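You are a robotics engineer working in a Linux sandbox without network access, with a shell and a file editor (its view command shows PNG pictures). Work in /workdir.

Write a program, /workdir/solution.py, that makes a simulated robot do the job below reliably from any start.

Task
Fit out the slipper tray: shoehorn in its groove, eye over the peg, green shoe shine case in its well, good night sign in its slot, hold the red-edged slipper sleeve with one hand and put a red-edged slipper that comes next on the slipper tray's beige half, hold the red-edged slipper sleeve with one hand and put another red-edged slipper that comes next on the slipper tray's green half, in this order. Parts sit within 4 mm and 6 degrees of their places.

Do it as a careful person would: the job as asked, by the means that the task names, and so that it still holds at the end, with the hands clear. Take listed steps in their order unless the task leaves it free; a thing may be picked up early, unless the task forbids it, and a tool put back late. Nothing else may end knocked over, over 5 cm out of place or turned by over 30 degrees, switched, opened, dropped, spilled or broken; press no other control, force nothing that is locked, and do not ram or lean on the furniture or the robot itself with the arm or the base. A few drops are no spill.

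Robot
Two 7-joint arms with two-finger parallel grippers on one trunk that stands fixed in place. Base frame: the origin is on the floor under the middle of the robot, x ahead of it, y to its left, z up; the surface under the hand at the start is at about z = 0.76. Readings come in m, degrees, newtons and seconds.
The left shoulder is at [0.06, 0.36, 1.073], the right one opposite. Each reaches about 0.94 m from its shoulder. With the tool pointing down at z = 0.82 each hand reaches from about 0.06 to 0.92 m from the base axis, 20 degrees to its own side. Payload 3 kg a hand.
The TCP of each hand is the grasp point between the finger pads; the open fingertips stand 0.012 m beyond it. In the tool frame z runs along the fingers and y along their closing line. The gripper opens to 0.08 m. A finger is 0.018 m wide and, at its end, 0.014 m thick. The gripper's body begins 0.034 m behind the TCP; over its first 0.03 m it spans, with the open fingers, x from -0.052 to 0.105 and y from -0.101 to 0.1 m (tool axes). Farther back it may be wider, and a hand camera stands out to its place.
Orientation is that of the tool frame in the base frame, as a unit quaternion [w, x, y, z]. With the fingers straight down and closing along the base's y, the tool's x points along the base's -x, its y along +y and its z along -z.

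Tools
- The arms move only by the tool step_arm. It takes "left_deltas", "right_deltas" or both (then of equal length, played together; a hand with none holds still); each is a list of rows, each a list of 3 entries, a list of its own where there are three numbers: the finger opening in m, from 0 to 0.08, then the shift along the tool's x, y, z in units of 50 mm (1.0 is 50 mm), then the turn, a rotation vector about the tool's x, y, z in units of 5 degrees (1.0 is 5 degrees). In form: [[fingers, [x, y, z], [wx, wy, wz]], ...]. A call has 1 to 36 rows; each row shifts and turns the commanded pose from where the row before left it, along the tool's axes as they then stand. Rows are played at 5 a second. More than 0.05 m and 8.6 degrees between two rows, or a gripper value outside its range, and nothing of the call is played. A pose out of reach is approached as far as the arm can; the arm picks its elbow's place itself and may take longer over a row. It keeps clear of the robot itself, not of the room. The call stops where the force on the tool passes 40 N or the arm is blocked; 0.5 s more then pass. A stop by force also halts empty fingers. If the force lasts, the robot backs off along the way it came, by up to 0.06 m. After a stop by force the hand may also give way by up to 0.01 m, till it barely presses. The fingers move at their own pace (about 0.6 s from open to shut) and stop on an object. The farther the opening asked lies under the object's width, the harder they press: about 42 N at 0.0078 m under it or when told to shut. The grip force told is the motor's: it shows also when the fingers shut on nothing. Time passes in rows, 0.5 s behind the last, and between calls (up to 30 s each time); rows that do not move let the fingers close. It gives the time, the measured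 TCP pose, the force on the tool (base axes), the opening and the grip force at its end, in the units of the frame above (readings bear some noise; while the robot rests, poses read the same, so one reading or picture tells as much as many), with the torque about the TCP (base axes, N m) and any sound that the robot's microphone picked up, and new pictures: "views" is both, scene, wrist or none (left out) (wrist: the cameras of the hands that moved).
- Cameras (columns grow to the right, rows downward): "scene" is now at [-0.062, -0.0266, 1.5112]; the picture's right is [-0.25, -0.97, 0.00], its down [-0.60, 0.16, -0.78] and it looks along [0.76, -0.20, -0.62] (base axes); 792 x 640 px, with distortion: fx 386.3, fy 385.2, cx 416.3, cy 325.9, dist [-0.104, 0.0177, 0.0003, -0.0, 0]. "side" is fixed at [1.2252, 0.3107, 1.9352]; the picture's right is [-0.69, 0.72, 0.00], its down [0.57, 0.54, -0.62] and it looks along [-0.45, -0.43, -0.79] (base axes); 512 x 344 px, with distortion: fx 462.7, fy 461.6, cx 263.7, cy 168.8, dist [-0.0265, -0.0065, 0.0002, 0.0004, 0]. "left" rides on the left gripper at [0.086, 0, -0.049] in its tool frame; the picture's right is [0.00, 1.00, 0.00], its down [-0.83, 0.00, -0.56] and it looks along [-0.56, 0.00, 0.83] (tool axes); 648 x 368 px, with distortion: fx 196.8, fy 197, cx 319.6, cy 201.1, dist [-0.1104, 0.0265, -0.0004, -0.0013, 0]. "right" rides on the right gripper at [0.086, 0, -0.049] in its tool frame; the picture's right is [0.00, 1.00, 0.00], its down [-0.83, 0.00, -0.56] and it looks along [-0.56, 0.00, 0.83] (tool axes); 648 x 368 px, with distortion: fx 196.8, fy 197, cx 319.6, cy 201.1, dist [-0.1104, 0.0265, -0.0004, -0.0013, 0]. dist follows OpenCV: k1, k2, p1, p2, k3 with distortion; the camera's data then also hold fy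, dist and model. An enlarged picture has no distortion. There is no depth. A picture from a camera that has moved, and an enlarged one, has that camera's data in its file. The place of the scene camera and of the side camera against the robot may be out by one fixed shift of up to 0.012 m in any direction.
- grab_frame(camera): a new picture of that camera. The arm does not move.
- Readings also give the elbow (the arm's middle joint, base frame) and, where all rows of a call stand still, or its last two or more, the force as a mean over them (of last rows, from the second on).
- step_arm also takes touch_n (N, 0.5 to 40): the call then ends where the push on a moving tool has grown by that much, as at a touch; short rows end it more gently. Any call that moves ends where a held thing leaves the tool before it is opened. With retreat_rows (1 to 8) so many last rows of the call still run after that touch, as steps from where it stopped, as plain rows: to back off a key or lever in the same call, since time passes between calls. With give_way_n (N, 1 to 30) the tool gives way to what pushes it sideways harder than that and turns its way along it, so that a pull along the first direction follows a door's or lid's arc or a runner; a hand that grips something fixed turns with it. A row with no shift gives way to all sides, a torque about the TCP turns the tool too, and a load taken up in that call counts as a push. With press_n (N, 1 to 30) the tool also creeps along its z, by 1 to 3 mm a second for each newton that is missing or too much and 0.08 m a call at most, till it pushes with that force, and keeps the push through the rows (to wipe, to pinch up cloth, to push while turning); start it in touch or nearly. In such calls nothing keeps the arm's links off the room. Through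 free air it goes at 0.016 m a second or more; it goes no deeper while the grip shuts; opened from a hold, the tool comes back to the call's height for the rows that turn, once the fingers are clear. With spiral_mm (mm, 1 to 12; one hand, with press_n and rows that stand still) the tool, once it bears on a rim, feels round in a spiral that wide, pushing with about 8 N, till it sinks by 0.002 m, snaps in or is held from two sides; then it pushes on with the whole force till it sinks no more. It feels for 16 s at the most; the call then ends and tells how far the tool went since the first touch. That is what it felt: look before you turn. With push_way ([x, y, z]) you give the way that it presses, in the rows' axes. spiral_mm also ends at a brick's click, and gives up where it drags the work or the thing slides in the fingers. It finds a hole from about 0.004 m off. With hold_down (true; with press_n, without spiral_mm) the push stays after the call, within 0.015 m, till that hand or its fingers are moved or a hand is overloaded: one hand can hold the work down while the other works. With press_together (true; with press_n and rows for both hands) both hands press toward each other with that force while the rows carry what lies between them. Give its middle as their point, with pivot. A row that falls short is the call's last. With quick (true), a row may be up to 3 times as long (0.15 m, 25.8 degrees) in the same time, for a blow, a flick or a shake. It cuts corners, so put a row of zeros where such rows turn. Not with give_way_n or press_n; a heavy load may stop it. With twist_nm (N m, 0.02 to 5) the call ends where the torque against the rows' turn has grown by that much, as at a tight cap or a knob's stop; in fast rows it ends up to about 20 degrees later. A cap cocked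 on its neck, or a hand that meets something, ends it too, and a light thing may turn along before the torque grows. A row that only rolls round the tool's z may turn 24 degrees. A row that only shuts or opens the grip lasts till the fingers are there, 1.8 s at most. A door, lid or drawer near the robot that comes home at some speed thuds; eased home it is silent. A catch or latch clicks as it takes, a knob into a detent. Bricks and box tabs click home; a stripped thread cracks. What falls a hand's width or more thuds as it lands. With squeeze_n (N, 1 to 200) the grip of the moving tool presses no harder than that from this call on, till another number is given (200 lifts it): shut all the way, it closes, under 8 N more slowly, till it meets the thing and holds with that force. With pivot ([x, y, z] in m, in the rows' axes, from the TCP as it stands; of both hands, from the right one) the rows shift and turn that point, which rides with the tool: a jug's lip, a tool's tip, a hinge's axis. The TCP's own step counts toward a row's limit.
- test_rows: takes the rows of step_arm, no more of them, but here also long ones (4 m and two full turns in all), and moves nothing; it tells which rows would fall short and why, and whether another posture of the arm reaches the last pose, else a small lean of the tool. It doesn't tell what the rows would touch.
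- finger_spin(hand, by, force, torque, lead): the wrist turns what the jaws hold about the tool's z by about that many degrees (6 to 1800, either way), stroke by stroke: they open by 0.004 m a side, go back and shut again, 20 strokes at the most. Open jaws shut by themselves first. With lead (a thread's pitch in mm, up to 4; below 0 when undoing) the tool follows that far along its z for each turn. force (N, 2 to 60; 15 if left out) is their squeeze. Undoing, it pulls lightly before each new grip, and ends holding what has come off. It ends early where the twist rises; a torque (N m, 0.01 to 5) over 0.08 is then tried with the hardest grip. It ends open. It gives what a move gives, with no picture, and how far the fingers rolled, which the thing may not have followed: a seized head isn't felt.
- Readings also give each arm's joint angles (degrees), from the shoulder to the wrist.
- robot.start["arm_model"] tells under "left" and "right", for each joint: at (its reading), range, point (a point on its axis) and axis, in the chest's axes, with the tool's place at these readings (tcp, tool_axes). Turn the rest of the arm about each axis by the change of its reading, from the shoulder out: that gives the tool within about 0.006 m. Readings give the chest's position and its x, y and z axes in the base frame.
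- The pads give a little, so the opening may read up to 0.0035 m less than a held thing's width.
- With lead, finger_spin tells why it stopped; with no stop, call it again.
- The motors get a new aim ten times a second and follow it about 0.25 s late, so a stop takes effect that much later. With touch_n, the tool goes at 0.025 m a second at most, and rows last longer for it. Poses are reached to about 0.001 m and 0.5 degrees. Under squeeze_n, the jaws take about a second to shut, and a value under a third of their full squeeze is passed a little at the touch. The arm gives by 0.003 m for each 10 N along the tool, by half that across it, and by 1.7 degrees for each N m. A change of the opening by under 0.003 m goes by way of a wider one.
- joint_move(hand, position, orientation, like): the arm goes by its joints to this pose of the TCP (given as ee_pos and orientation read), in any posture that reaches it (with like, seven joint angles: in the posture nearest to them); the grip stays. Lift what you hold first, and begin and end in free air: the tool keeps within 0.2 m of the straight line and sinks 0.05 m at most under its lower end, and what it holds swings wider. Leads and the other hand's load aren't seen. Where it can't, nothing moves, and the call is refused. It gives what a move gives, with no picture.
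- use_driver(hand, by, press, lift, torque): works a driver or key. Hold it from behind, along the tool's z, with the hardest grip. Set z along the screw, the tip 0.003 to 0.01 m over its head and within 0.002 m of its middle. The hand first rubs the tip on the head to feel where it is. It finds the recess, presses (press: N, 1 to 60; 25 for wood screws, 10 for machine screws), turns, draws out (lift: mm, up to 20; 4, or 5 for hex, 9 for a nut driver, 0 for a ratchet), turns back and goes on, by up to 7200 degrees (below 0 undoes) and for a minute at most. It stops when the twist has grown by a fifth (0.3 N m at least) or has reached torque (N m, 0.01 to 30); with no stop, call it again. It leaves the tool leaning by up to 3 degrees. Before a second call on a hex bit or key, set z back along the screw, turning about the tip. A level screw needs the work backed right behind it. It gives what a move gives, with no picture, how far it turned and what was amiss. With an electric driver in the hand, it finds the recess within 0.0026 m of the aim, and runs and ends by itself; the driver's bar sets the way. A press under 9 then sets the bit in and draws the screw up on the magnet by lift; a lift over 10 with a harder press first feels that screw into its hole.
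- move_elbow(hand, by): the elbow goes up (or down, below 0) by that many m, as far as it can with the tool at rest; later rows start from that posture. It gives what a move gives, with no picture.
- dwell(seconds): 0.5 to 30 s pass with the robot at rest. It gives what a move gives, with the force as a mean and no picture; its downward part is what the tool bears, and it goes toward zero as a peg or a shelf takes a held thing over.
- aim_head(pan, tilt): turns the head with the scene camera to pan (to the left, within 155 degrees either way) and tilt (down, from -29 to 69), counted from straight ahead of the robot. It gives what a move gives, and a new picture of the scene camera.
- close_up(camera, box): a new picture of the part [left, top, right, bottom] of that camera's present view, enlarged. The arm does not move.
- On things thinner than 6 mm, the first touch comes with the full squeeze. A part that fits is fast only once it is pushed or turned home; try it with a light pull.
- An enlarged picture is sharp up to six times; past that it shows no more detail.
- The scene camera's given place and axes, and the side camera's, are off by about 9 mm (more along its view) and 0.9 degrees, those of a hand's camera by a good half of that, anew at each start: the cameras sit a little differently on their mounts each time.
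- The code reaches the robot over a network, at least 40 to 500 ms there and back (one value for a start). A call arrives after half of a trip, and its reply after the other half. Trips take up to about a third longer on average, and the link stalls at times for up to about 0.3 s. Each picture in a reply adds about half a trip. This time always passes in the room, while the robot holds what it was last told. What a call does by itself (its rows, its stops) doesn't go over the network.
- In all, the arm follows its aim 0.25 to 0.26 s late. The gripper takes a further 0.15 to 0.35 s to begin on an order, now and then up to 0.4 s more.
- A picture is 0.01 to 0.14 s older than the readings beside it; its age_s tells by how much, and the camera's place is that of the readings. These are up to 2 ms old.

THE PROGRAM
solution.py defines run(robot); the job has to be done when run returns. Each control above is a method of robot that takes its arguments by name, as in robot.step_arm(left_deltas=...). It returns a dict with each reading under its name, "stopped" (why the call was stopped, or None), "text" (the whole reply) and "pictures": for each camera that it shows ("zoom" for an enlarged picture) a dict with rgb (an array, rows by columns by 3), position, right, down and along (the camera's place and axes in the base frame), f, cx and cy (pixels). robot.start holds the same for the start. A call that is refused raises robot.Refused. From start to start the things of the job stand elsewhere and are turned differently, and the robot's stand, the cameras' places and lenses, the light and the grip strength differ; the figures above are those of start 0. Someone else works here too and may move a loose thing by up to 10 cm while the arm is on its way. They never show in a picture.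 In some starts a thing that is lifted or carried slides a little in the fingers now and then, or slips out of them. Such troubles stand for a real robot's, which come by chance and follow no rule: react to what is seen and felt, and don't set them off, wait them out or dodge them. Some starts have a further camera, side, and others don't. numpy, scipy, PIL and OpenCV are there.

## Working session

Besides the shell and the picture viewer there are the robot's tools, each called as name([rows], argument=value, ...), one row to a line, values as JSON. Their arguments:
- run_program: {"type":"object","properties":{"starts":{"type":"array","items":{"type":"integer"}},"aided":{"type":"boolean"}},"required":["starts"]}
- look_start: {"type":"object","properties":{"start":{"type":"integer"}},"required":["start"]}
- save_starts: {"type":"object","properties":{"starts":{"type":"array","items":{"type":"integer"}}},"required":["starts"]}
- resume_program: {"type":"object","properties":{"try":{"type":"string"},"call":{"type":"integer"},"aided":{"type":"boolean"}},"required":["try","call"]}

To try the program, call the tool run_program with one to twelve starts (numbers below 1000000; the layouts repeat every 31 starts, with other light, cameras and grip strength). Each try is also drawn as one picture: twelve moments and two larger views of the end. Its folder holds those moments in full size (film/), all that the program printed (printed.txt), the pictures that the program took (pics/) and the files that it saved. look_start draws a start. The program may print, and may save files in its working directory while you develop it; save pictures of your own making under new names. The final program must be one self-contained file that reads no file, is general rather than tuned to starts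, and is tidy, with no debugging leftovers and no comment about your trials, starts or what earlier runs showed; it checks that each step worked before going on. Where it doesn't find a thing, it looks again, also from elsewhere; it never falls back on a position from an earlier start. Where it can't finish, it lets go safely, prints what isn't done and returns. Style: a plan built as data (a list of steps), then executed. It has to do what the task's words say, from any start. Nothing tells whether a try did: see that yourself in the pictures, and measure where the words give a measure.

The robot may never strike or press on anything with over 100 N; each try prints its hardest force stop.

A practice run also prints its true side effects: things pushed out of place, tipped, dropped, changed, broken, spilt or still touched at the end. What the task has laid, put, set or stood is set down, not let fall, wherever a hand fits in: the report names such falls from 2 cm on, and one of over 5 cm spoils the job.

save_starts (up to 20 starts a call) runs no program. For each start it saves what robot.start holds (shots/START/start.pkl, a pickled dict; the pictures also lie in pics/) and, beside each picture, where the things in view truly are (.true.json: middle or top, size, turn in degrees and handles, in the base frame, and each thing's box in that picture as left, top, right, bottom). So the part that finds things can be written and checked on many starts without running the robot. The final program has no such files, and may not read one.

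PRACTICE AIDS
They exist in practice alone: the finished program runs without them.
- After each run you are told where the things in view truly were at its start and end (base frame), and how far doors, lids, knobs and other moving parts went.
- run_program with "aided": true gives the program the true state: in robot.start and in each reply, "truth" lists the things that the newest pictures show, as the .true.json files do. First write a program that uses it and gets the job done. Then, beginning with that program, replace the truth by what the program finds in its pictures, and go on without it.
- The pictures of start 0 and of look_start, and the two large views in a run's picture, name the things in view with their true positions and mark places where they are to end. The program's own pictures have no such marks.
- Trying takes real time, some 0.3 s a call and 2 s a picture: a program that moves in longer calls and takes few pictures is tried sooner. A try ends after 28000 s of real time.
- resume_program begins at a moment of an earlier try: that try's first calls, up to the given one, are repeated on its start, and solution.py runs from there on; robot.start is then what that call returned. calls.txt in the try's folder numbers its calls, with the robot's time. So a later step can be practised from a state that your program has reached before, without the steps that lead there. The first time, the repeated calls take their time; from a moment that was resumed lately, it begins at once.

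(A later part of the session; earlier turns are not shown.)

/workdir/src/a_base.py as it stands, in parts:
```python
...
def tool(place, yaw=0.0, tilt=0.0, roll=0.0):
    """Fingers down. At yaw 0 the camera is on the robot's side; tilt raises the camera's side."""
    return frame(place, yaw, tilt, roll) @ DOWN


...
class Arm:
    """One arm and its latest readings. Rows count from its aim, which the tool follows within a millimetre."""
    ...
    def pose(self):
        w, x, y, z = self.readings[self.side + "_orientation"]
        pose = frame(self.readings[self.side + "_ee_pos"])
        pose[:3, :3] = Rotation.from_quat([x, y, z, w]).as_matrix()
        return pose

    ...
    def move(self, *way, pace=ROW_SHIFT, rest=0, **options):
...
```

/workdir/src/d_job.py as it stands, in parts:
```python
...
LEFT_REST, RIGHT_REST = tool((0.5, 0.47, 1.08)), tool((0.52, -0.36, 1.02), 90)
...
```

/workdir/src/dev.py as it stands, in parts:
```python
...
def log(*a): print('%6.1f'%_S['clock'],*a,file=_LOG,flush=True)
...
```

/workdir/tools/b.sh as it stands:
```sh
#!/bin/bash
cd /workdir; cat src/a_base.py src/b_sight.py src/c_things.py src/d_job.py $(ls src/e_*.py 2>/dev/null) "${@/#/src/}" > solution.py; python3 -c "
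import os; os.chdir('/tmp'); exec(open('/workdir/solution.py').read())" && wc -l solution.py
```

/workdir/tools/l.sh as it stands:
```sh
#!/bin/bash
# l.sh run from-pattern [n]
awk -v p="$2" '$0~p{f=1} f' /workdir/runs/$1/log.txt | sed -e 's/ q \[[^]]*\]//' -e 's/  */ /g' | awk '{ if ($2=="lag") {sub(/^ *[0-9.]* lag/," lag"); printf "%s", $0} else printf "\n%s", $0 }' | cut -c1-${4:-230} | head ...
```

```bash
cd /workdir; grep -v "lag\|fit\|spot" runs/022_start5/log.txt | awk '{print}' | sed 's/  */ /g; s/F \[[^]]*\]//' | cut -c1-190 | tail -5; grep "#" runs/022_start5/log.txt | grep "travel\|test" | sed 's/  */ /g; s/F \[[^]]*\]//' | cut -c1-220; grep -n "range\|limit" tools/kin.py | head; tools/l.sh 022_start13 "== shoehorn" 200 190 | grep "gauge\|insert\|is_seated\|==" | cut -c1-190 | sed 's/STOP.*lag/STOP lag/'
```

```text
 91.9 #67 move<travel<pick r 13 [533.7 13.3 833.7 94.5 11.9 -0.1]  w48.8 q [22, 34, 20, 108, -28, 50, -36] 
 93.9 #71 move<travel<pick r 1 [536. 22.6 834. 93.7 11.9 -0. ]  w48.8 q [23, 35, 20, 106, -27, 51, -35] 
 100.1 #77 move<nudge<pick r 3 [536.2 23.4 800.7 94.3 11.9 -0. ]  w33.5 q [24, 39, 18, 106, -29, 48, -34] 
 103.7 #78 move<travel<insert r 16 [734.9 4.8 860. 0.9 12.1 -0.1]  w33.5 q [25, 74, 7, 28, -2, 89, 27] 
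 103.7 FAIL the right arm did not arrive: out of reach
 3.8 #2 move<travel<survey r 3 [ 659.6 -201. 1057.3 0. 21.8 0.2]  w80.0 q [10, 28, 4, 79, 4, 94, 14] 
 6.5 #4 move<travel<calibrate r 5 [ 769. -177.2 907.2 -0.1 0.3 -0. ]  w80.0 q [13, 43, 2, 79, -1, 58, 15] 
 9.9 #6 move<travel<calibrate r 13 [ 819.5 -201.6 924.1 90. 10.1 0.1]  w80.0 q [8, 56, 11, 54, -20, 74, -69] 
 12.3 #8 move<travel<calibrate r 8 [ 774.7 -130.8 884.5 135.1 42. 0.1]  w80.0 q [24, 44, 1, 86, -57, 49, -72] 
 14.5 #10 move<travel<calibrate r 7 [ 792.7 -173.5 876.9 180.1 26. 0. ]  w80.0 q [-5, 44, 21, 94, -47, 25, -133] 
 24.1 #12 move<travel<draw_tray r 2 [ 790.5 -140.1 825.2 180.1 12.2 0. ]  w0.0 q [-3, 55, 27, 80, -37, 41, -142] 
 33.0 #20 move<travel<draw_tray r 1 [ 760.2 -142.4 824.7 179.7 11.7 -0. ]  w0.0 q [-5, 50, 27, 89, -38, 38, -139] 
 40.8 #28 move<travel<draw_tray r 1 [ 756.8 -141.9 820.9 178.7 11.7 -0.1]  w0.0 q [-4, 50, 26, 90, -38, 38, -138] 
 46.6 #36 test right hand would fall short: row 19 (row 19: the arm is stretched; short by 0.013 m and 8.0 degrees; another posture of the arm reaches the last pose)
 50.0 #38 move<travel<pick r 11 [467.3 39.4 823.6 91.5 0.2 0.1]  w36.0 q [22, 29, 21, 122, -19, 33, -34] 
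 61.9 #45 move<travel<lay_down r 27 [ 720.8 -187.5 788.2 -91.1 0.3 0.3]  w21.8 q [26, 46, -13, 94, 15, 41, 97] 
 71.5 #50 move<travel<pick r 23 [ 719. -187.9 834.6 88.4 24.9 -0.3]  w36.4 q [14, 46, 8, 85, -33, 63, -50] 
 80.9 #57 move<travel<insert r 14 [841.3 2.5 817.1 178.6 24.8 -0.1]  w21.4 q [16, 76, 23, 43, -44, 45, -134] 
 91.9 #67 move<travel<pick r 13 [533.7 13.3 833.7 94.5 11.9 -0.1]  w48.8 q [22, 34, 20, 108, -28, 50, -36] 
 93.9 #71 move<travel<pick r 1 [536. 22.6 834. 93.7 11.9 -0. ]  w48.8 q [23, 35, 20, 106, -27, 51, -35] 
 103.7 #78 move<travel<insert r 16 [734.9 4.8 860. 0.9 12.1 -0.1]  w33.5 q [25, 74, 7, 28, -2, 89, 27] 
19:    lo,hi=np.array(AM[h]['range']).T; lo=lo+margin;hi=hi-margin; lo[3]=max(lo[3],30)
 17.4 == shoehorn
 74.4 #40 move<travel<insert r 14 [ 856.7 -149. 820. 179.2 24.6 -0.3] F [-0.2, 1.3, -0.3] w21.4  lag [-1.1 -2.2 2.3] [ 0.1 0.4 -0.1]
 74.4 fit gauge #42 share 0.90 change [-0.4 0.1 -0.2 -0.1 -0. 0.1] at [ 856.3 -149.1 820. -175.8 1.2 -38.3]
 76.6 #43 move<insert<fit_part r 2 [ 857.9 -147.5 812.9 179.4 25.1 -0.3] F [0.0, 1.3, 0.8] w21.4  lag [-0.6 -0.9 2.2] [ 0.1 -0.1 -0. ]
 79.6 #44 feel<insert<fit_part r 11 [ 858.2 -145.9 795.4 179.4 25.1 -0.3] F [-0.3, -0.1, 0.1] w21.4  lag [-0.1 1. -0.8] [ 0. -0. -0.]
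 81.2 #45 grip<let_go<insert r 2 [ 858.2 -146. 795.6 179.4 25.1 -0.3] F [-0.1, -0.2, -0.3] w30.5  lag [-0.1 0.6 -0.4] [ 0. -0. -0.]
 82.6 fit is_seated #48 share 1.00 change [0. 1.1 0.6 0.6 0. 0.3] at [ 913.9 -146.3 772.4 0.6 0. -0.3]
 82.6 == shoe shine case
 95.4 #57 move<travel<insert r 8 [ 675.1 -145.2 823.2 179.7 23.7 0. ] F [0.2, 0.1, 0.1] w33.5  lag [-0.8 -0.5 -1.5] [ 0. -0.1 0.3]
 95.4 fit gauge #59 share 0.82 change [-0.2 0.3 0. -0.1 1.5 0. ] at [ 675. -145.5 823.1 175.5 -0.6 39.1]
 98.6 #60 move<insert<fit_part r 7 [ 716.9 -147.2 808.1 179.7 22.4 0. ] F [-1.5, -0.4, -0.6] w33.5  lag [ 1.2 -2.2 0.1] [-0. -0.3 0.1]
 100.2 #61 feel<insert<fit_part r 8 [ 717.1 -145.9 805. 179.7 22.4 0. ] F [-0.5, 0.3, -0.3] w33.5 STOP lag [ 1. -0.2 7
 102.4 #62 move<insert<fit_part r 7 [ 674.2 -146.4 824.6 179.7 21.9 0.1] F [0.8, -0.6, 0.1] w33.5  lag [-1.5 -1.7 -0.2] [-0. 0.2 0.1]
 102.4 fit gauge #64 share 0.87 change [ 0.6 -0.1 -0.2 0. -0.9 0. ] at [ 674.6 -146.3 825. 176.9 -0.5 32.9]
 105.7 #65 move<insert<fit_part r 7 [ 715. -143.5 806.6 179.2 22.8 0.1] F [0.5, 1.0, 0.0] w33.5  lag [-0.4 1.5 -1. ] [ 0. 0.1 -0.3]
 108.3 #66 feel<insert<fit_part r 8 [ 715.8 -144.4 798.4 179.2 22.8 0.1] F [-0.1, 0.4, 0.5] w33.5 STOP lag [0.5 0.2 2.
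 109.7 #67 grip<let_go<insert r 2 [ 715.9 -144.5 798.4 179.2 22.8 0.1] F [-0.1, -0.2, 0.3] w42.6  lag [ 0.1 -0.1 0. ] [0. 0. 0.]
 111.1 fit is_seated #70 share 0.91 change [-0.3 1.3 0.4 0.9 1.2 -0.1] at [ 716.4 -144.1 772.1 0.9 1.2 -0.6]
 111.1 == good night sign
 124.4 #79 move<travel<insert r 11 [ 939. -326.6 826.4 179.7 40. -0.1] F [0.4, -0.4, -0.7] w69.4  lag [-1. -1.2 -0.4] [-0.1 0.2 0. ]
 124.4 fit gauge #81 share 0.98 change [ 0.5 0.4 0. -0.1 -0.4 -0.1] at [ 939.4 -327. 826.7 169.2 -0.2 61. ]
 126.8 #82 move<insert<fit_part r 3 [ 950.2 -327.1 819.3 179.4 40.2 0. ] F [-0.8, 0.5, 0.5] w69.4  lag [-1.4 -1.7 -0.1] [-0.3 0.3 -0.3]
 128.5 #83 feel<insert<fit_part r 10 [ 950.9 -327.7 817.8 179.4 40.2 0. ] F [0.0, 0.9, 0.1] w69.4 STOP lag [-0.3 -1.8 
 129.9 #84 move<insert<fit_part r 3 [ 939.5 -324.3 824.8 179.2 40.5 -0.8] F [0.0, -0.4, -0.2] w69.4  lag [-0.1 1. -1.6] [ 0.3 -0. 0. ]
 129.9 fit gauge #86 share 0.98 change [-0.2 0.1 0.1 -0.1 0. -0. ] at [ 939.4 -324.4 824.6 -168.5 0.7 -62.2]
 132.3 #87 move<insert<fit_part r 3 [ 951.1 -323.5 818.2 179.4 40.6 -0.7] F [0.6, 0.5, -0.4] w69.4  lag [-0.5 1.8 -1.4] [ 0.2 -0.2 0.1]
 135.3 #88 feel<insert<fit_part r 10 [ 951.4 -324.1 806.1 179.5 40.5 -0.4] F [0.8, -2.0, 0.9] w69.4 STOP lag [-0. 0.7 
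 136.9 #89 grip<let_go<insert r 2 [ 951.3 -323.9 806. 179.4 40.5 -0.6] F [0.2, 1.0, -0.2] w78.8  lag [-0.1 0.2 -0.1] [ 0.1 -0. 0. ]
 138.3 fit is_seated #92 share 0.91 change [-0. 1.4 0.6 0. -0.2 0.1] at [ 951.9 -324.2 765.4 0. -0.2 -0.4]
```

```bash
cd /workdir; cat > src/t_lat.py <<'E'
def run(robot):
    rd=dict(robot.start); R=Arm(robot,'right',rd); L=Arm(robot,'left',rd)
    L.move(LEFT_REST)
    R.move(tool((0.8,-0.3,0.95),90,20),tool((0.93,-0.3,0.87),180,40),rest=2)
    P0=R.pose; c=np.zeros(3); out=[]
    def st(d,n,tag):
        nonlocal c
        for k in range(n):
            c=c+d; r=robot.step_arm(right_deltas=[[0.08,(P0[:3,:3].T@np.array(d)/0.05).tolist(),[0,0,0]]]); rd.update(r)
            out.append((tag,c*1e3,(R.pose[:3,3]-P0[:3,3]-c)*1e3,r['right_joint angles']))
    st((0,0.0007,0),8,'y+'); st((0,-0.0007,0),10,'y-'); st((0,0,-0.001),10,'z-'); st((0.0007,0,0),8,'x+'); st((0,0,0),2,'0')
    for t,c,e,q in out: log(t,c,'err',e,'q',np.round(q,3).tolist())
E
tools/b.sh dev.py t_lat.py
```

```text
1006 solution.py
```

run_program(starts=[13,6])

```text
start 13: the program ran to its end; ended at 47 s after 40 calls; force stops 0; side effects: none; picture: runs/023_start13/film.png
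truly, at the start (base frame, m): shoehorn middle [0.538, -0.203, 0.768], turned -165.0 degrees; shoe shine case middle [0.63, -0.301, 0.773], turned -82.0 degrees; good night sign middle [0.632, -0.166, 0.792], turned -97.0 degrees; red-edged slipper middle [0.59, 0.096, 0.773]; red-edged slipper sleeve middle [0.59, 0.074, 0.769]; slipper tray's beige half top [0.89, -0.324, 0.765], turned -90.0 degrees; red-edged slipper middle [0.59, 0.095, 0.764]; slipper tray's green half top [0.759, -0.324, 0.765], turned -90.0 degrees; sign holder middle [0.632, -0.166, 0.767], turned -97.0 degrees
truly, at the end (base frame, m): shoehorn middle [0.538, -0.203, 0.768], turned -165.0 degrees; shoe shine case middle [0.63, -0.301, 0.773], turned -82.0 degrees; good night sign middle [0.632, -0.166, 0.792], turned -97.0 degrees; red-edged slipper middle [0.59, 0.096, 0.773]; red-edged slipper sleeve middle [0.59, 0.074, 0.769]; slipper tray's beige half top [0.89, -0.324, 0.765], turned -90.0 degrees; red-edged slipper middle [0.59, 0.095, 0.764]; slipper tray's green half top [0.759, -0.324, 0.765], turned -90.0 degrees; slipper tray middle [0.834, -0.3, 0.775], turned -90.0 degrees; night light middle [1.135, -0.36, 0.835], turned -90.0 degrees; water bottle middle [1.1, -0.52, 0.847], turned -110.0 degrees; lid middle [1.1, -0.52, 0.931], turned -110.0 degrees; water bottle middle [1.105, -0.59, 0.847], turned -95.0 degrees; lid middle [1.105, -0.59, 0.931], turned -95.0 degrees; sponge middle [0.755, -0.02, 0.776]; sign holder middle [0.632, -0.166, 0.767], turned -97.0 degrees

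start 6: the program ran to its end; ended at 42 s after 40 calls; force stops 0; side effects: none; picture: runs/023_start6/film.png
truly, at the start (base frame, m): shoehorn middle [0.528, -0.052, 0.768], turned -12.0 degrees; shoe shine case middle [0.626, -0.118, 0.773], turned -101.0 degrees; good night sign middle [0.655, -0.009, 0.792], turned -90.0 degrees; red-edged slipper middle [0.59, 0.246, 0.773]; red-edged slipper sleeve middle [0.59, 0.224, 0.769]; slipper tray's beige half top [0.89, -0.174, 0.765], turned -90.0 degrees; red-edged slipper middle [0.59, 0.245, 0.764]; slipper tray's green half top [0.759, -0.174, 0.765], turned -90.0 degrees; sign holder middle [0.655, -0.009, 0.767], turned -90.0 degrees; coaster middle [0.76, 0.295, 0.763], turned -90.0 degrees; sponge middle [0.755, 0.13, 0.776]; slipper tray middle [0.834, -0.15, 0.775], turned -90.0 degrees; coaster middle [0.76, 0.42, 0.763], turned -90.0 degrees
truly, at the end (base frame, m): shoehorn middle [0.528, -0.052, 0.768], turned -12.0 degrees; shoe shine case middle [0.626, -0.118, 0.773], turned -101.0 degrees; good night sign middle [0.655, -0.009, 0.792], turned -90.0 degrees; red-edged slipper middle [0.59, 0.246, 0.773]; red-edged slipper sleeve middle [0.59, 0.224, 0.769]; slipper tray's beige half top [0.89, -0.174, 0.765], turned -90.0 degrees; red-edged slipper middle [0.59, 0.245, 0.764]; slipper tray's green half top [0.759, -0.174, 0.765], turned -90.0 degrees; water bottle middle [1.1, -0.37, 0.847], turned -110.0 degrees; lid middle [1.1, -0.37, 0.931], turned -110.0 degrees; night light middle [1.135, -0.21, 0.835], turned -90.0 degrees; water bottle middle [1.105, -0.44, 0.847], turned -95.0 degrees; slipper tray middle [0.834, -0.15, 0.775], turned -90.0 degrees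; lid middle [1.105, -0.44, 0.931], turned -95.0 degrees; slipper sleeve middle [0.95, -0.529, 0.769]; plain slipper middle [0.951, -0.54, 0.775]
```

```bash
cd /workdir; paste <(grep err runs/023_start13/log.txt | sed 's/  */ /g' | cut -d' ' -f3- ) <(grep err runs/023_start6/log.txt | sed 's/.*err//; s/q.*//')
```

```text
y+ [0. 0.7 0. ] err [ 0.4 -0. -0.3] q [-9.5, 65.5, 19.4, 62.0, -45.5, 17.8, -148.2]	 [1.1 0.  0.2] 
y+ [0. 1.4 0. ] err [ 0.8 -0.1 0.3] q [-9.4, 65.4, 19.4, 62.0, -45.5, 17.9, -148.2]	 [ 1.1 -0.7  0. ] 
y+ [0. 2.1 0. ] err [ 0.8 -0.9 0.3] q [-9.5, 65.4, 19.4, 62.0, -45.5, 17.9, -148.2]	 [ 1.3 -0.3  0. ] 
y+ [0. 2.8 0. ] err [ 0.7 -0.4 -0.6] q [-9.3, 65.6, 19.3, 61.8, -45.5, 17.9, -148.1]	 [ 1.2 -0.1 -0.2] 
y+ [0. 3.5 0. ] err [-0.4 0.1 -0.6] q [-9.2, 65.3, 19.1, 62.2, -45.6, 17.7, -147.8]	 [ 1.3  0.2 -0.1] 
y+ [0. 4.2 0. ] err [-0.4 0.1 -0.7] q [-9.1, 65.3, 19.1, 62.1, -45.6, 17.8, -147.7]	 [ 1.3 -0.6 -0.2] 
y+ [0. 4.9 0. ] err [-0.2 -0.7 0.1] q [-9.2, 65.2, 19.1, 62.2, -45.6, 17.8, -147.7]	 [ 1.4 -0.1  0. ] 
y+ [0. 5.6 0. ] err [-0.2 -0.1 0.3] q [-9.1, 65.3, 19.1, 62.2, -45.6, 17.8, -147.6]	 [1.4 0.2 0. ] 
y- [0. 4.9 0. ] err [-0.3 -0.7 -1. ] q [-9.2, 65.4, 19.1, 62.2, -45.6, 17.7, -147.7]	 [ 1.4 -0.1  0. ] 
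y- [0. 4.2 0. ] err [-0.3 0.1 -0.9] q [-9.1, 65.4, 19.1, 62.2, -45.6, 17.7, -147.7]	 [ 1.3 -0.5  0. ] 
y- [0. 3.5 0. ] err [-0.3 -0.2 0.2] q [-9.3, 65.2, 19.2, 62.3, -45.6, 17.8, -147.8]	 [ 1.1 -0.9 -0.9] 
y- [0. 2.8 0. ] err [-0.3 0.5 0.2] q [-9.3, 65.2, 19.2, 62.3, -45.6, 17.8, -147.8]	 [1.3 0.  0. ] 
y- [0. 2.1 0. ] err [-0.5 0.3 0.1] q [-9.4, 65.2, 19.2, 62.4, -45.6, 17.7, -147.9]	 [ 1.2 -0.6  0. ] 
y- [0. 1.4 0. ] err [ 0.1 -0.3 -0.5] q [-9.5, 65.4, 19.3, 62.1, -45.5, 17.8, -148.2]	 [ 0.1 -0.8  0.2] 
y- [0. 0.7 0. ] err [ 0.1 -0.8 -0.6] q [-9.6, 65.4, 19.4, 62.1, -45.5, 17.7, -148.3]	 [ 0.1 -0.1  0.2] 
y- [ 0. -0. 0.] err [ 0. -1.2 -0.3] q [-9.7, 65.4, 19.4, 62.2, -45.5, 17.7, -148.3]	 [ 0.8 -0.6  0.3] 
y- [ 0. -0.7 0. ] err [ 0.1 -0.4 -0.2] q [-9.7, 65.4, 19.4, 62.2, -45.5, 17.7, -148.3]	 [0.8 0.1 0.3] 
y- [ 0. -1.4 0. ] err [-0.7 -0.8 -1. ] q [-9.8, 65.2, 19.3, 62.6, -45.6, 17.5, -148.2]	 [ 0.6 -0.2  0.4] 
z- [ 0. -1.4 -1. ] err [ 0.1 -0.4 -0.8] q [-9.7, 65.6, 19.4, 62.1, -45.5, 17.6, -148.4]	 [ 1.7 -0.6  0.3] 
z- [ 0. -1.4 -2. ] err [ 0.1 -0.1 -0.7] q [-9.7, 65.6, 19.3, 62.0, -45.5, 17.5, -148.3]	 [ 1.5 -0.7 -0.2] 
z- [ 0. -1.4 -3. ] err [ 0.1 0.1 -1.1] q [-9.6, 65.8, 19.3, 62.0, -45.5, 17.5, -148.3]	 [ 1.6  0.3 -0.5] 
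z- [ 0. -1.4 -4. ] err [ 0.7 -0.1 -0.8] q [-9.6, 66.1, 19.3, 61.5, -45.5, 17.6, -148.5]	 [ 1.5 -0.7 -0.3] 
z- [ 0. -1.4 -5. ] err [ 0.8 -0.4 -1. ] q [-9.6, 66.2, 19.3, 61.4, -45.5, 17.6, -148.5]	 [ 1.5 -0.6  0.8] 
z- [ 0. -1.4 -6. ] err [-0.2 -0.5 -1. ] q [-9.6, 66.1, 19.1, 61.8, -45.6, 17.3, -148.2]	 [ 2.  -0.8  1. ] 
z- [ 0. -1.4 -7. ] err [ 1.1 -0.4 0.4] q [-9.6, 66.4, 19.3, 61.2, -45.4, 17.6, -148.6]	 [ 1.4 -0.6  0.1] 
z- [ 0. -1.4 -8. ] err [ 2.1 -0.4 -0.2] q [-9.5, 66.9, 19.4, 60.6, -45.3, 17.8, -148.8]	 [ 1.3 -0.8 -0.1] 
z- [ 0. -1.4 -9. ] err [ 2.2 -0.5 -0.1] q [-9.4, 67.0, 19.3, 60.5, -45.4, 17.7, -148.8]	 [ 1.5 -0.8 -0.2] 
z- [ 0. -1.4 -10. ] err [ 1.1 -0.2 0.1] q [-9.4, 66.8, 19.1, 60.9, -45.5, 17.4, -148.5]	 [ 1.5 -0.7 -0.2] 
x+ [ 0.7 -1.4 -10. ] err [ 0.4 -0.2 0.1] q [-9.4, 66.8, 19.2, 60.9, -45.5, 17.4, -148.5]	 [ 0.8 -0.8 -0.1] 
x+ [ 1.4 -1.4 -10. ] err [ 0.8 0.8 -0. ] q [-9.3, 67.1, 19.3, 60.4, -45.4, 17.7, -148.7]	 [ 1.9  0.1 -0.8] 
x+ [ 2.1 -1.4 -10. ] err [1.2 0.7 0.1] q [-9.3, 67.4, 19.4, 59.9, -45.3, 17.9, -148.9]	 [ 1.1 -0.  -0.9] 
x+ [ 2.8 -1.4 -10. ] err [ 0.4 0.6 -0. ] q [-9.3, 67.4, 19.4, 59.9, -45.3, 17.9, -148.9]	 [ 1.3  0.1 -0.1] 
x+ [ 3.5 -1.4 -10. ] err [ 0.6 -0.6 -0.2] q [-9.4, 67.6, 19.6, 59.5, -45.1, 18.0, -149.3]	 [ 0.6  0.1 -0.1] 
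x+ [ 4.2 -1.4 -10. ] err [ 0.8 -1.5 -0.2] q [-9.4, 67.9, 19.7, 59.1, -45.0, 18.2, -149.7]	 [ 0.9  0.1 -0.2] 
x+ [ 4.9 -1.4 -10. ] err [ 0.2 -1.7 -1.3] q [-9.4, 68.0, 19.7, 59.0, -45.0, 18.2, -149.6]	 [0.3 0.1 0.2] 
x+ [ 5.6 -1.4 -10. ] err [ 0.1 -0.5 -0.7] q [-9.3, 68.2, 19.8, 58.6, -44.9, 18.4, -149.7]	 [0.4 0.1 0. ] 
0 [ 5.6 -1.4 -10. ] err [ 0.1 -0.7 -0.8] q [-9.3, 68.2, 19.8, 58.6, -44.9, 18.4, -149.7]	 [ 0.5 -0.   0.3] 
0 [ 5.6 -1.4 -10. ] err [ 0.2 -0.7 -0.8] q [-9.3, 68.2, 19.8, 58.6, -44.9, 18.4, -149.7]	 [0.5 0.1 0.2] 
```

```bash
cd /workdir; cat exp1.py | head -70; ls runs | grep -v "^019\|^02"; ls runs/013_start14 runs/018_start14
```

```text
def slip(b,P,half=100):
    r=b.zoom(P,half)
    L=[t for t in r['truth'] if t['name']=='red-edged slipper' and t['centre'][1]<0.5]
    if not L: return None
    t=L[0]; cs=np.array(t['corners']); 
    e=[(np.linalg.norm(cs[i]-cs[(i+1)%4]),i) for i in range(4)]; i=min(e)[1]
    heel=(cs[i]+cs[(i+1)%4])/2; toe=(cs[(i+2)%4]+cs[(i+3)%4])/2
    log('   heel',heel.round(3),'toe',toe.round(3),'mid',t['centre'],'top',t['top_z'],'roll',round((cs[i]-cs[(i+1)%4])[2],3))
    return heel,toe
def run(robot):
    b=Bot(robot); b.grip['left']=0.
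    b.head(0,45)
    heel,toe=slip(b,(0.59,0.25,0.8)); u=toe-heel; u[2]=0; u/=np.linalg.norm(u); a=np.degrees(np.arctan2(u[1],u[0]))-90
    c=heel; R=Rz(a-90)@DOWN; b.grip['right']=0.08
    b.go('right',(c[0],c[1],0.83),R); b.go('right',(c[0],c[1],0.795))
    b.go('right',(c[0],c[1],0.77),touch_n=2); b.show('right','touch')
    b.fingers('right',0.,6,squeeze_n=22); b.show('right','shut')
    R=Rz(-90)@DOWN
    b.go('right',(0.59,0.11,0.87),R,step=0.015); b.go('right',(0.59,0.09,0.98),step=0.015); b.go('right',(0.60,-0.05,1.02),step=0.02); b.go('right',(0.70,-0.29,1.02),step=0.02); b.show('right','air'); slip(b,(0.7,-0.2,0.92),120)
    b.go('right',(0.759,-0.295,0.90),step=0.02); slip(b,(0.75,-0.2,0.85))
    b.go('right',(0.759,-0.30,0.785),step=0.01); b.fingers('right',0.08,4); b.by('right',(0,-0.05,0.15))
    for name,d,yaw,w,F in (('vamp x',0.155,-90,0.04,6),('vamp x',0.15,-90,0.07,10),('vamp edge y',0.135,0,0.04,6),('vamp y',0.17,0,0.05,10)):
        heel,toe=slip(b,(0.76,-0.17,0.8)); u=toe-heel; u[2]=0; u/=np.linalg.norm(u); a=np.degrees(np.arctan2(u[1],u[0]))-90
        c=heel+u*d; R=Rz(a+yaw)@DOWN; b.grip['right']=w; log(name,d,yaw,w,F)
        b.go('right',(c[0],c[1],0.83),R); b.go('right',(c[0],c[1],0.80))
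        b.go('right',(c[0],c[1],0.775),touch_n=2); b.show('right','touch')
        b.fingers('right',w,3,press_n=F,squeeze_n=200); b.fingers('right',0.,6,press_n=F)
        b.show('right','shut')
        b.by('right',(0,0,0.05),step=0.012); b.fingers('right',0,3); b.show('right','up'); slip(b,(0.76,-0.17,0.8),70)
        b.by('right',(0,0,-0.045),step=0.012); b.fingers('right',w,4); b.by('right',(0,0,0.05)); b.go('right',(0.7,-0.36,0.92))
004_start4
005_start18
006_start18
007_start18
008_start0
008_start1
008_start2
008_start3
008_start4
008_start5
009_start0
009_start1
009_start2
009_start3
010_start14
011_start14
011_start19
011_start29
012_start29
013_start14
013_start19
013_start29
014_start19
015_start19
016_start14
017_start14
018_start14
runs/013_start14:
calls.txt
film
film.png
log.txt
pics
printed.txt
solution.py

runs/018_start14:
calls.txt
film
film.png
log.txt
pics
printed.txt
solution.py
```

View /workdir/runs/013_start14/film.png

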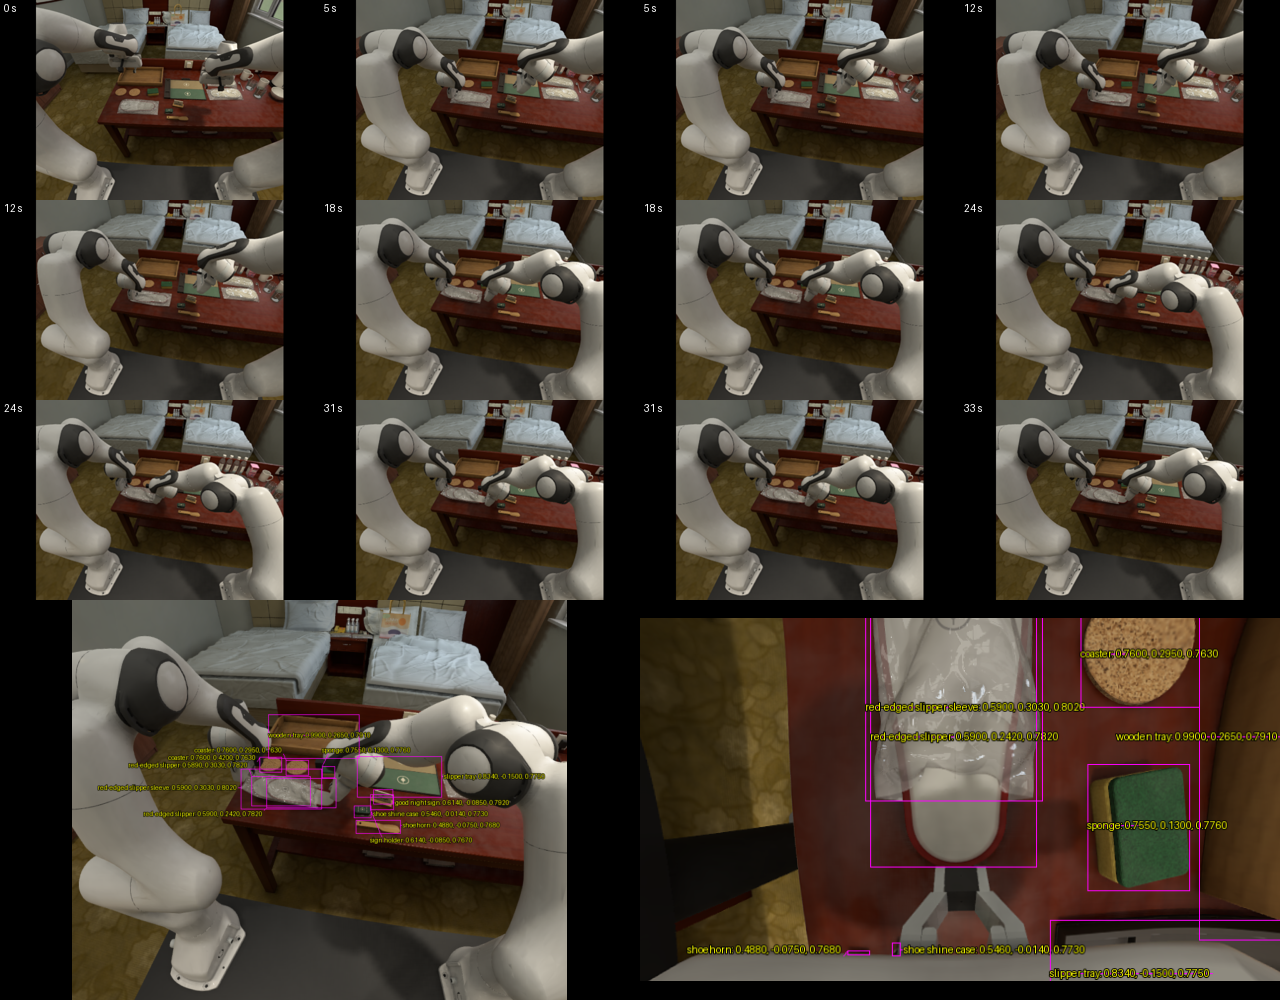

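```bash
cd /workdir; for r in 013_start14 014_start19 015_start19; do echo "=== $r"; sed -n '/^def run/,$p' runs/$r/solution.py | cut -c1-260; cut -c1-200 runs/$r/log.txt | head -34; done; grep -h "slipper" runs/013_start19/log.txt runs/013_start29/log.txt | cut -c1-150 | head
```

```text
=== 013_start14
def run(robot):
    b=Bot(robot); s=which(robot)
    y0=thing(robot.start,'red-edged slipper sleeve')['centre'][1]-0.154
    lift,th,F={14:(0.08,30,4),19:(0.08,30,7),29:(0.07,25,11)}[s]; log(lift,th,F)
    R=Rz(-90)@DOWN; c=np.array([0.59,y0+0.28,0])
    b.grip['left']=0.03; b.grip['right']=0.
    RR=Rx(th)@Rz(-90)@DOWN
    log(RR.round(2).tolist())
    b.go2([(c+[0,0,0.9],R),(c+[0,0,0.805],R)],[((0.55,y0-0.15,0.98),RR)])
    b.head(10,48)
    def look(tag,**k):
        r=b.zoom((0.59,y0+0.13,0.80),70); b.show('right',tag); tr(r,'red-edged'); return r
    r=b.go('left',c+[0,0,0.768],touch_n=3); r=b.fingers('left',0.03,4,press_n=6)
    r=b.fingers('left',0.0,6,press_n=6); b.show('left')
    b.by('left',(0,0.02,lift),step=0.015); b.by('left',(0,0.05,0),step=0.015); r=look('lift')
    t=thing(r,'red-edged slipper'); cs=np.array(t['corners']); h=(cs[0]+cs[3])/2
    b.go('right',h+[0,-0.07,0.06]); b.go('right',h+[0,-0.05,0.028],step=0.02)
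    r=b.go('right',h+[0,0.014,0.028],step=0.01,views='wrist'); b.show('right','in')
    r=b.by('right',(0,0,-0.025),touch_n=2); b.show('right','touch')
    way=(RR.T@[0,0,-1]).tolist()
    b.fingers('right',0,4,press_n=F,push_way=way); b.show('right','press')
    for k in range(3):
        r=b.by('right',(0,-0.03,0),step=0.005,press_n=F,push_way=way); look('drag')
    b.by('right',(0,0,0.06)); look('up')
0.08 30 4
[[-0.0, 1.0, 0.0], [0.87, 0.0, 0.5], [0.5, 0.0, -0.87]]
STOP stopped in row 1 (left hand): the force on the tool changed by as much as was asked; the commanded pose now lies on the row's line, as far along as the tool got
 l t 12.1 [0.5897 0.3496 0.7899] [-90.  -0.  -0.] F [0.0, 0.0, 6.1] w 0.0016 32.1
lift r t 15.5 [ 0.5497 -0.0798  0.9804] [-90.  -0.  30.] F [-0.1, 0.5, -0.3] w 0.0 23.4
     slipper [0.59, 0.315, 0.802] 624,183,771 629,423,829 550,422,829 558,183,771 0.833  
      sleeve [0.592, 0.297, 0.811] 644,147,790 654,448,838 525,445,842 544,145,791 0.865  
     slipper [0.59, 0.316, 0.793] 624,184,765 629,424,821 550,423,820 558,184,765 0.826  
in r t 21.2 [0.5908 0.1959 0.7984] [-90.   0.  30.] F [0.4, 0.0, -1.0] w 0.0 22.9
STOP stopped in row 1 (right hand): the force on the tool changed by as much as was asked; the commanded pose now lies on the row's line, as far along as the tool got
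touch r t 22.9 [0.5916 0.1964 0.789 ] [-90.  -0.  30.] F [0.5, 0.3, 1.9] w 0.0 22.4
press r t 24.4 [0.5912 0.1964 0.7876] [-90.   0.  30.] F [-0.7, 0.3, 3.8] w 0.0 22.9
drag r t 26.3 [0.5904 0.1677 0.7882] [-90.   0.  30.] F [-0.9, 2.7, 5.1] w 0.0 22.6
     slipper [0.591, 0.286, 0.796] 624,153,769 631,394,823 551,394,820 558,154,769 0.826  
      sleeve [0.592, 0.295, 0.81] 638,147,798 649,446,825 528,444,830 542,149,798 0.864  
     slipper [0.591, 0.297, 0.79] 624,165,764 630,406,815 550,406,813 558,165,764 0.819  
drag r t 28.6 [0.5912 0.1368 0.7829] [-90.  -0.  30.] F [-0.4, 0.0, 0.9] w 0.0 22.7
     slipper [0.59, 0.272, 0.79] 623,140,765 630,381,811 550,381,811 557,140,765 0.815  
      sleeve [0.591, 0.299, 0.807] 647,151,791 648,451,828 526,446,837 532,153,793 0.864  
     slipper [0.589, 0.304, 0.787] 622,171,764 629,413,809 549,413,808 556,171,764 0.813  
drag r t 30.9 [0.5909 0.107  0.7818] [-90.   0.  30.] F [0.0, 1.6, 2.5] w 0.0 22.8
     slipper [0.59, 0.243, 0.784] 623,110,763 630,352,805 550,352,804 557,110,764 0.808  
      sleeve [0.591, 0.299, 0.807] 645,151,792 647,451,827 526,445,838 534,152,793 0.864  
     slipper [0.589, 0.304, 0.786] 622,171,764 628,413,808 549,413,809 556,171,764 0.812  
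up r t 32.3 [0.5916 0.1071 0.8403] [-90.   0.  30.] F [-0.5, 0.7, -0.6] w 0.0 23.2
     slipper [0.59, 0.242, 0.782] 623,108,764 630,352,800 550,352,799 557,109,764 0.803  
      sleeve [0.59, 0.303, 0.802] 651,156,786 647,453,829 527,448,835 527,157,785 0.863  
     slipper [0.589, 0.303, 0.782] 621,170,764 629,413,801 549,413,801 555,170,764 0.805  
=== 014_start19
def run(robot):
    b=Bot(robot); b.grip['left']=0.
    b.head(10,48)
    def look(tag,P=None,**k):
        r=b.zoom(P if P is not None else b.pose('right')[0]+[0,0.10,-0.01],90); b.show('right',tag); tr(r,'red-edged'); return r
    R=Rz(-90)@DOWN
    b.grip['right']=0.08
    r=b.go('right',(0.59,0.05,0.88),R); r=look('a')
    t=thing(r,'red-edged slipper'); cs=np.array(t['corners']); h=(cs[0]+cs[3])/2+[0,0.008,0]
    b.go('right',(h[0],h[1],0.81)); b.go('right',(h[0],h[1],0.7805),step=0.01); 
    r=b.fingers('right',0.08,2,views='wrist'); b.show('right','pre')
    r=b.fingers('right',0.0,6,squeeze_n=6,views='wrist'); look('pinch')
    b.by('right',(0,0,0.02),step=0.01); look('up')
    b.by('right',(0,-0.06,0.03),step=0.015); look('pull')
    b.go2([(b.cmd['left'][0]+[0,0.05,0],b.cmd['left'][1])],[(b.cmd['right'][0]+[0,-0.10,0.02],R)],step=0.015); look('pull')
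    b.by('right',(0,-0.06,0.02),step=0.015); look('pull')
    b.by('right',(0,0,0.08),step=0.015,views='wrist'); look('air')
a r t 43.6 [0.5907 0.0502 0.8796] [-90.  -0.  -0.] F [0.6, 0.3, -0.6] w 0.0802 0.0
     slipper [0.59, 0.224, 0.773] 624,89,771 630,335,777 550,335,774 558,89,769 0.78  
      sleeve [0.589, 0.306, 0.793] 662,161,760 650,450,826 524,442,842 521,159,772 0.862  
     slipper [0.59, 0.226, 0.764] 624,92,763 629,338,766 549,337,765 558,91,763 0.77  
pre r t 48.4 [0.5922 0.0975 0.7836] [-90.  -0.   0.] F [-0.7, -0.7, 4.4] w 0.0802 0.2
pinch r t 51.2 [0.5928 0.0978 0.7835] [-90.  -0.   0.] F [1.8, 0.8, 5.2] w 0.0769 4.7
     slipper [0.593, 0.225, 0.773] 624,90,769 633,335,779 554,336,777 559,90,769 0.782  
      sleeve [0.591, 0.307, 0.793] 664,161,760 652,449,829 525,445,840 521,160,770 0.862  
     slipper [0.592, 0.227, 0.764] 625,92,763 631,338,766 552,338,765 559,92,762 0.77  
STOP stopped in row 3 (right hand): the held thing left the tool; the commanded pose is now the measured one
up r t 53.4 [0.5907 0.0969 0.7917] [-90.  -0.  -0.] F [0.5, 0.2, 1.0] w 0.0666 0.0
     slipper [0.592, 0.225, 0.773] 624,90,771 632,336,777 553,336,774 558,90,769 0.78  
      sleeve [0.59, 0.307, 0.793] 663,162,760 651,449,828 525,445,840 521,160,771 0.862  
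     slipper [0.591, 0.227, 0.764] 624,92,763 630,338,766 551,338,765 558,92,763 0.77  
pull r t 56.0 [0.5911 0.0376 0.8216] [-90.  -0.   0.] F [0.6, 0.2, -0.5] w 0.0287 0.0
     slipper [0.592, 0.225, 0.773] 624,90,771 632,336,777 553,336,774 558,90,769 0.78  
      sleeve [0.59, 0.307, 0.793] 663,162,760 651,449,828 525,445,840 521,160,771 0.862  
     slipper [0.591, 0.227, 0.764] 624,92,763 630,338,766 551,338,765 558,92,763 0.77  
pull r t 58.8 [ 0.5896 -0.0627  0.8424] [-90.  -0.   0.] F [-0.6, 0.1, -0.1] w 0.0 12.1
     slipper [0.591, 0.275, 0.773] 624,140,771 631,386,777 551,386,774 558,140,769 0.78  
      sleeve [0.589, 0.357, 0.793] 663,212,760 650,500,827 524,494,841 520,210,771 0.862  
     slipper [0.59, 0.277, 0.764] 624,142,763 629,389,765 549,388,765 558,142,763 0.77  
pull r t 61.2 [ 0.5893 -0.1232  0.8618] [-90.  -0.   0.] F [0.3, 0.6, -0.1] w 0.0 11.4
     slipper [0.591, 0.275, 0.773] 624,140,771 631,386,777 551,386,774 558,140,769 0.78  
      sleeve [0.589, 0.357, 0.793] 663,212,760 650,500,827 524,494,841 520,210,771 0.862  
     slipper [0.59, 0.277, 0.764] 624,142,763 629,389,765 549,388,765 558,142,763 0.77  
air r t 63.9 [ 0.5906 -0.1231  0.9421] [-90.  -0.   0.] F [0.9, -0.3, -0.8] w 0.0 11.3
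     slipper [0.591, 0.275, 0.773] 624,140,771 631,386,777 551,386,774 558,140,769 0.78  
      sleeve [0.589, 0.357, 0.793] 663,212,760 650,500,827 524,495,841 520,210,771 0.862  
     slipper [0.59, 0.277, 0.764] 624,142,763 629,389,765 549,388,765 558,142,763 0.77  
=== 015_start19
def run(robot):
    b=Bot(robot); b.grip['left']=0.
    b.head(10,48)
    def look(tag,P=None,**k):
        r=b.zoom(P if P is not None else b.pose('right')[0]+[0,0.10,-0.03],100); b.show('right',tag); tr(r,'red-edged'); return r
    R=Rz(-90)@DOWN
    b.grip['right']=0.08
    r=b.go('right',(0.59,0.05,0.88),R); r=b.zoom((0.59,0.2,0.77),90)
    t=thing(r,'red-edged slipper'); cs=np.array(t['corners']); h=(cs[0]+cs[3])/2+[0,-0.003,0]
    b.go('right',(h[0],h[1],0.81)); b.go('right',(h[0],h[1],0.7805),step=0.01); 
    r=b.fingers('right',0.08,2); b.show('right','pre')
    r=b.fingers('right',0.0,6,squeeze_n=12,views='wrist'); look('pinch')
    b.by('right',(0,0,0.02),step=0.01); look('up')
    b.by('right',(0,-0.04,0.04),step=0.015); look('pull')
    b.go2([(b.cmd['left'][0]+[0,0.05,0],b.cmd['left'][1])],[(b.cmd['right'][0]+[0,-0.06,0.05],R)],step=0.015); look('pull')
    b.by('right',(0,-0.06,0.02),step=0.015); look('pull')
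    b.by('right',(0,0,0.08),step=0.015,views='wrist'); look('air')
pre r t 48.2 [0.5917 0.0863 0.7806] [-90.  -0.  -0.] F [0.1, -0.1, -0.7] w 0.0802 0.0
pinch r t 51.6 [0.592  0.0864 0.7814] [-90.  -0.   0.] F [-0.3, 0.2, 1.5] w 0.0643 9.0
     slipper [0.591, 0.226, 0.773] 624,91,772 629,338,776 549,337,774 563,91,768 0.78  
      sleeve [0.589, 0.308, 0.792] 665,165,760 649,451,825 523,442,845 523,160,771 0.862  
     slipper [0.591, 0.229, 0.764] 628,95,763 628,341,765 548,339,765 562,93,763 0.77  
up r t 54.2 [0.5913 0.0867 0.8005] [-90.   0.   0.] F [-0.3, -0.2, 0.5] w 0.0635 9.5
     slipper [0.591, 0.226, 0.78] 623,91,792 630,338,775 550,337,773 562,91,788 0.795  
      sleeve [0.59, 0.308, 0.793] 664,164,768 650,451,826 524,443,843 525,160,774 0.862  
     slipper [0.592, 0.228, 0.764] 628,94,763 629,341,765 549,339,765 562,93,763 0.77  
STOP stopped in row 4 (right hand): the held thing left the tool; the commanded pose is now the measured one
pull r t 56.6 [0.5922 0.0585 0.8291] [-90.  -1.   0.] F [-0.1, -0.1, 1.3] w 0.0519 0.1
     slipper [0.582, 0.218, 0.773] 633,324,777 554,332,774 536,87,769 602,80,771 0.78  
      sleeve [0.589, 0.309, 0.792] 664,165,762 651,451,828 524,446,842 520,161,768 0.862  
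     slipper [0.591, 0.23, 0.764] 626,95,763 629,341,765 550,340,765 560,94,763 0.77  
pull r t 59.2 [ 0.5916 -0.002   0.8779] [-90.  -0.   0.] F [-0.1, 0.7, -0.6] w 0.013 0.0
     slipper [0.583, 0.266, 0.773] 633,373,777 553,380,774 537,135,769 603,129,771 0.78  
      sleeve [0.59, 0.357, 0.793] 665,214,762 650,501,826 524,494,843 520,210,769 0.862  
     slipper [0.591, 0.278, 0.764] 627,144,763 629,390,765 549,389,765 561,143,763 0.77  
pull r t 61.6 [ 0.5913 -0.0612  0.8975] [-90.  -0.   0.] F [-0.3, -0.7, 0.0] w 0.0003 22.5
     slipper [0.583, 0.266, 0.773] 633,373,777 553,380,774 537,135,769 603,129,771 0.78  
      sleeve [0.59, 0.357, 0.793] 665,214,762 650,501,826 524,494,843 520,210,769 0.862  
     slipper [0.591, 0.278, 0.764] 627,144,763 629,390,765 549,389,765 561,143,763 0.77  
air r t 64.3 [ 0.5914 -0.0618  0.9784] [-90.  -0.   0.] F [-0.1, -0.4, -0.2] w 0.0003 22.5
     slipper [0.583, 0.266, 0.773] 633,373,777 553,380,774 537,135,769 603,129,771 0.78  
      sleeve [0.59, 0.357, 0.793] 665,214,762 650,501,827 524,494,843 520,210,769 0.862  
     slipper [0.591, 0.278, 0.764] 627,144,763 629,390,765 549,389,765 561,143,763 0.77  
     slipper [0.589, 0.312, 0.787] 623,179,764 628,421,811 549,420,810 557,179,764 0.815  
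     slipper [0.589, 0.311, 0.796] 624,178,771 628,420,818 549,419,819 558,178,770 0.822  
     slipper [0.59, 0.28, 0.794] 624,147,769 629,388,820 549,388,818 558,147,769 0.823  
     slipper [0.589, 0.282, 0.786] 623,150,763 628,391,812 549,391,810 557,149,763 0.815  
     slipper [0.59, 0.251, 0.777] 624,116,769 629,362,785 550,361,784 558,116,769 0.788  
     slipper [0.59, 0.253, 0.768] 624,118,763 628,364,776 549,363,776 558,118,763 0.779  
     slipper [0.59, 0.221, 0.773] 624,87,769 630,332,779 550,332,778 558,87,769 0.782  
     slipper [0.59, 0.224, 0.765] 624,89,763 629,335,768 550,335,767 558,89,763 0.771  
     slipper [0.59, 0.224, 0.773] 624,89,771 630,335,777 550,335,774 558,89,769 0.78  
     slipper [0.59, 0.226, 0.764] 624,91,763 629,337,766 549,337,765 558,91,763 0.77  
```

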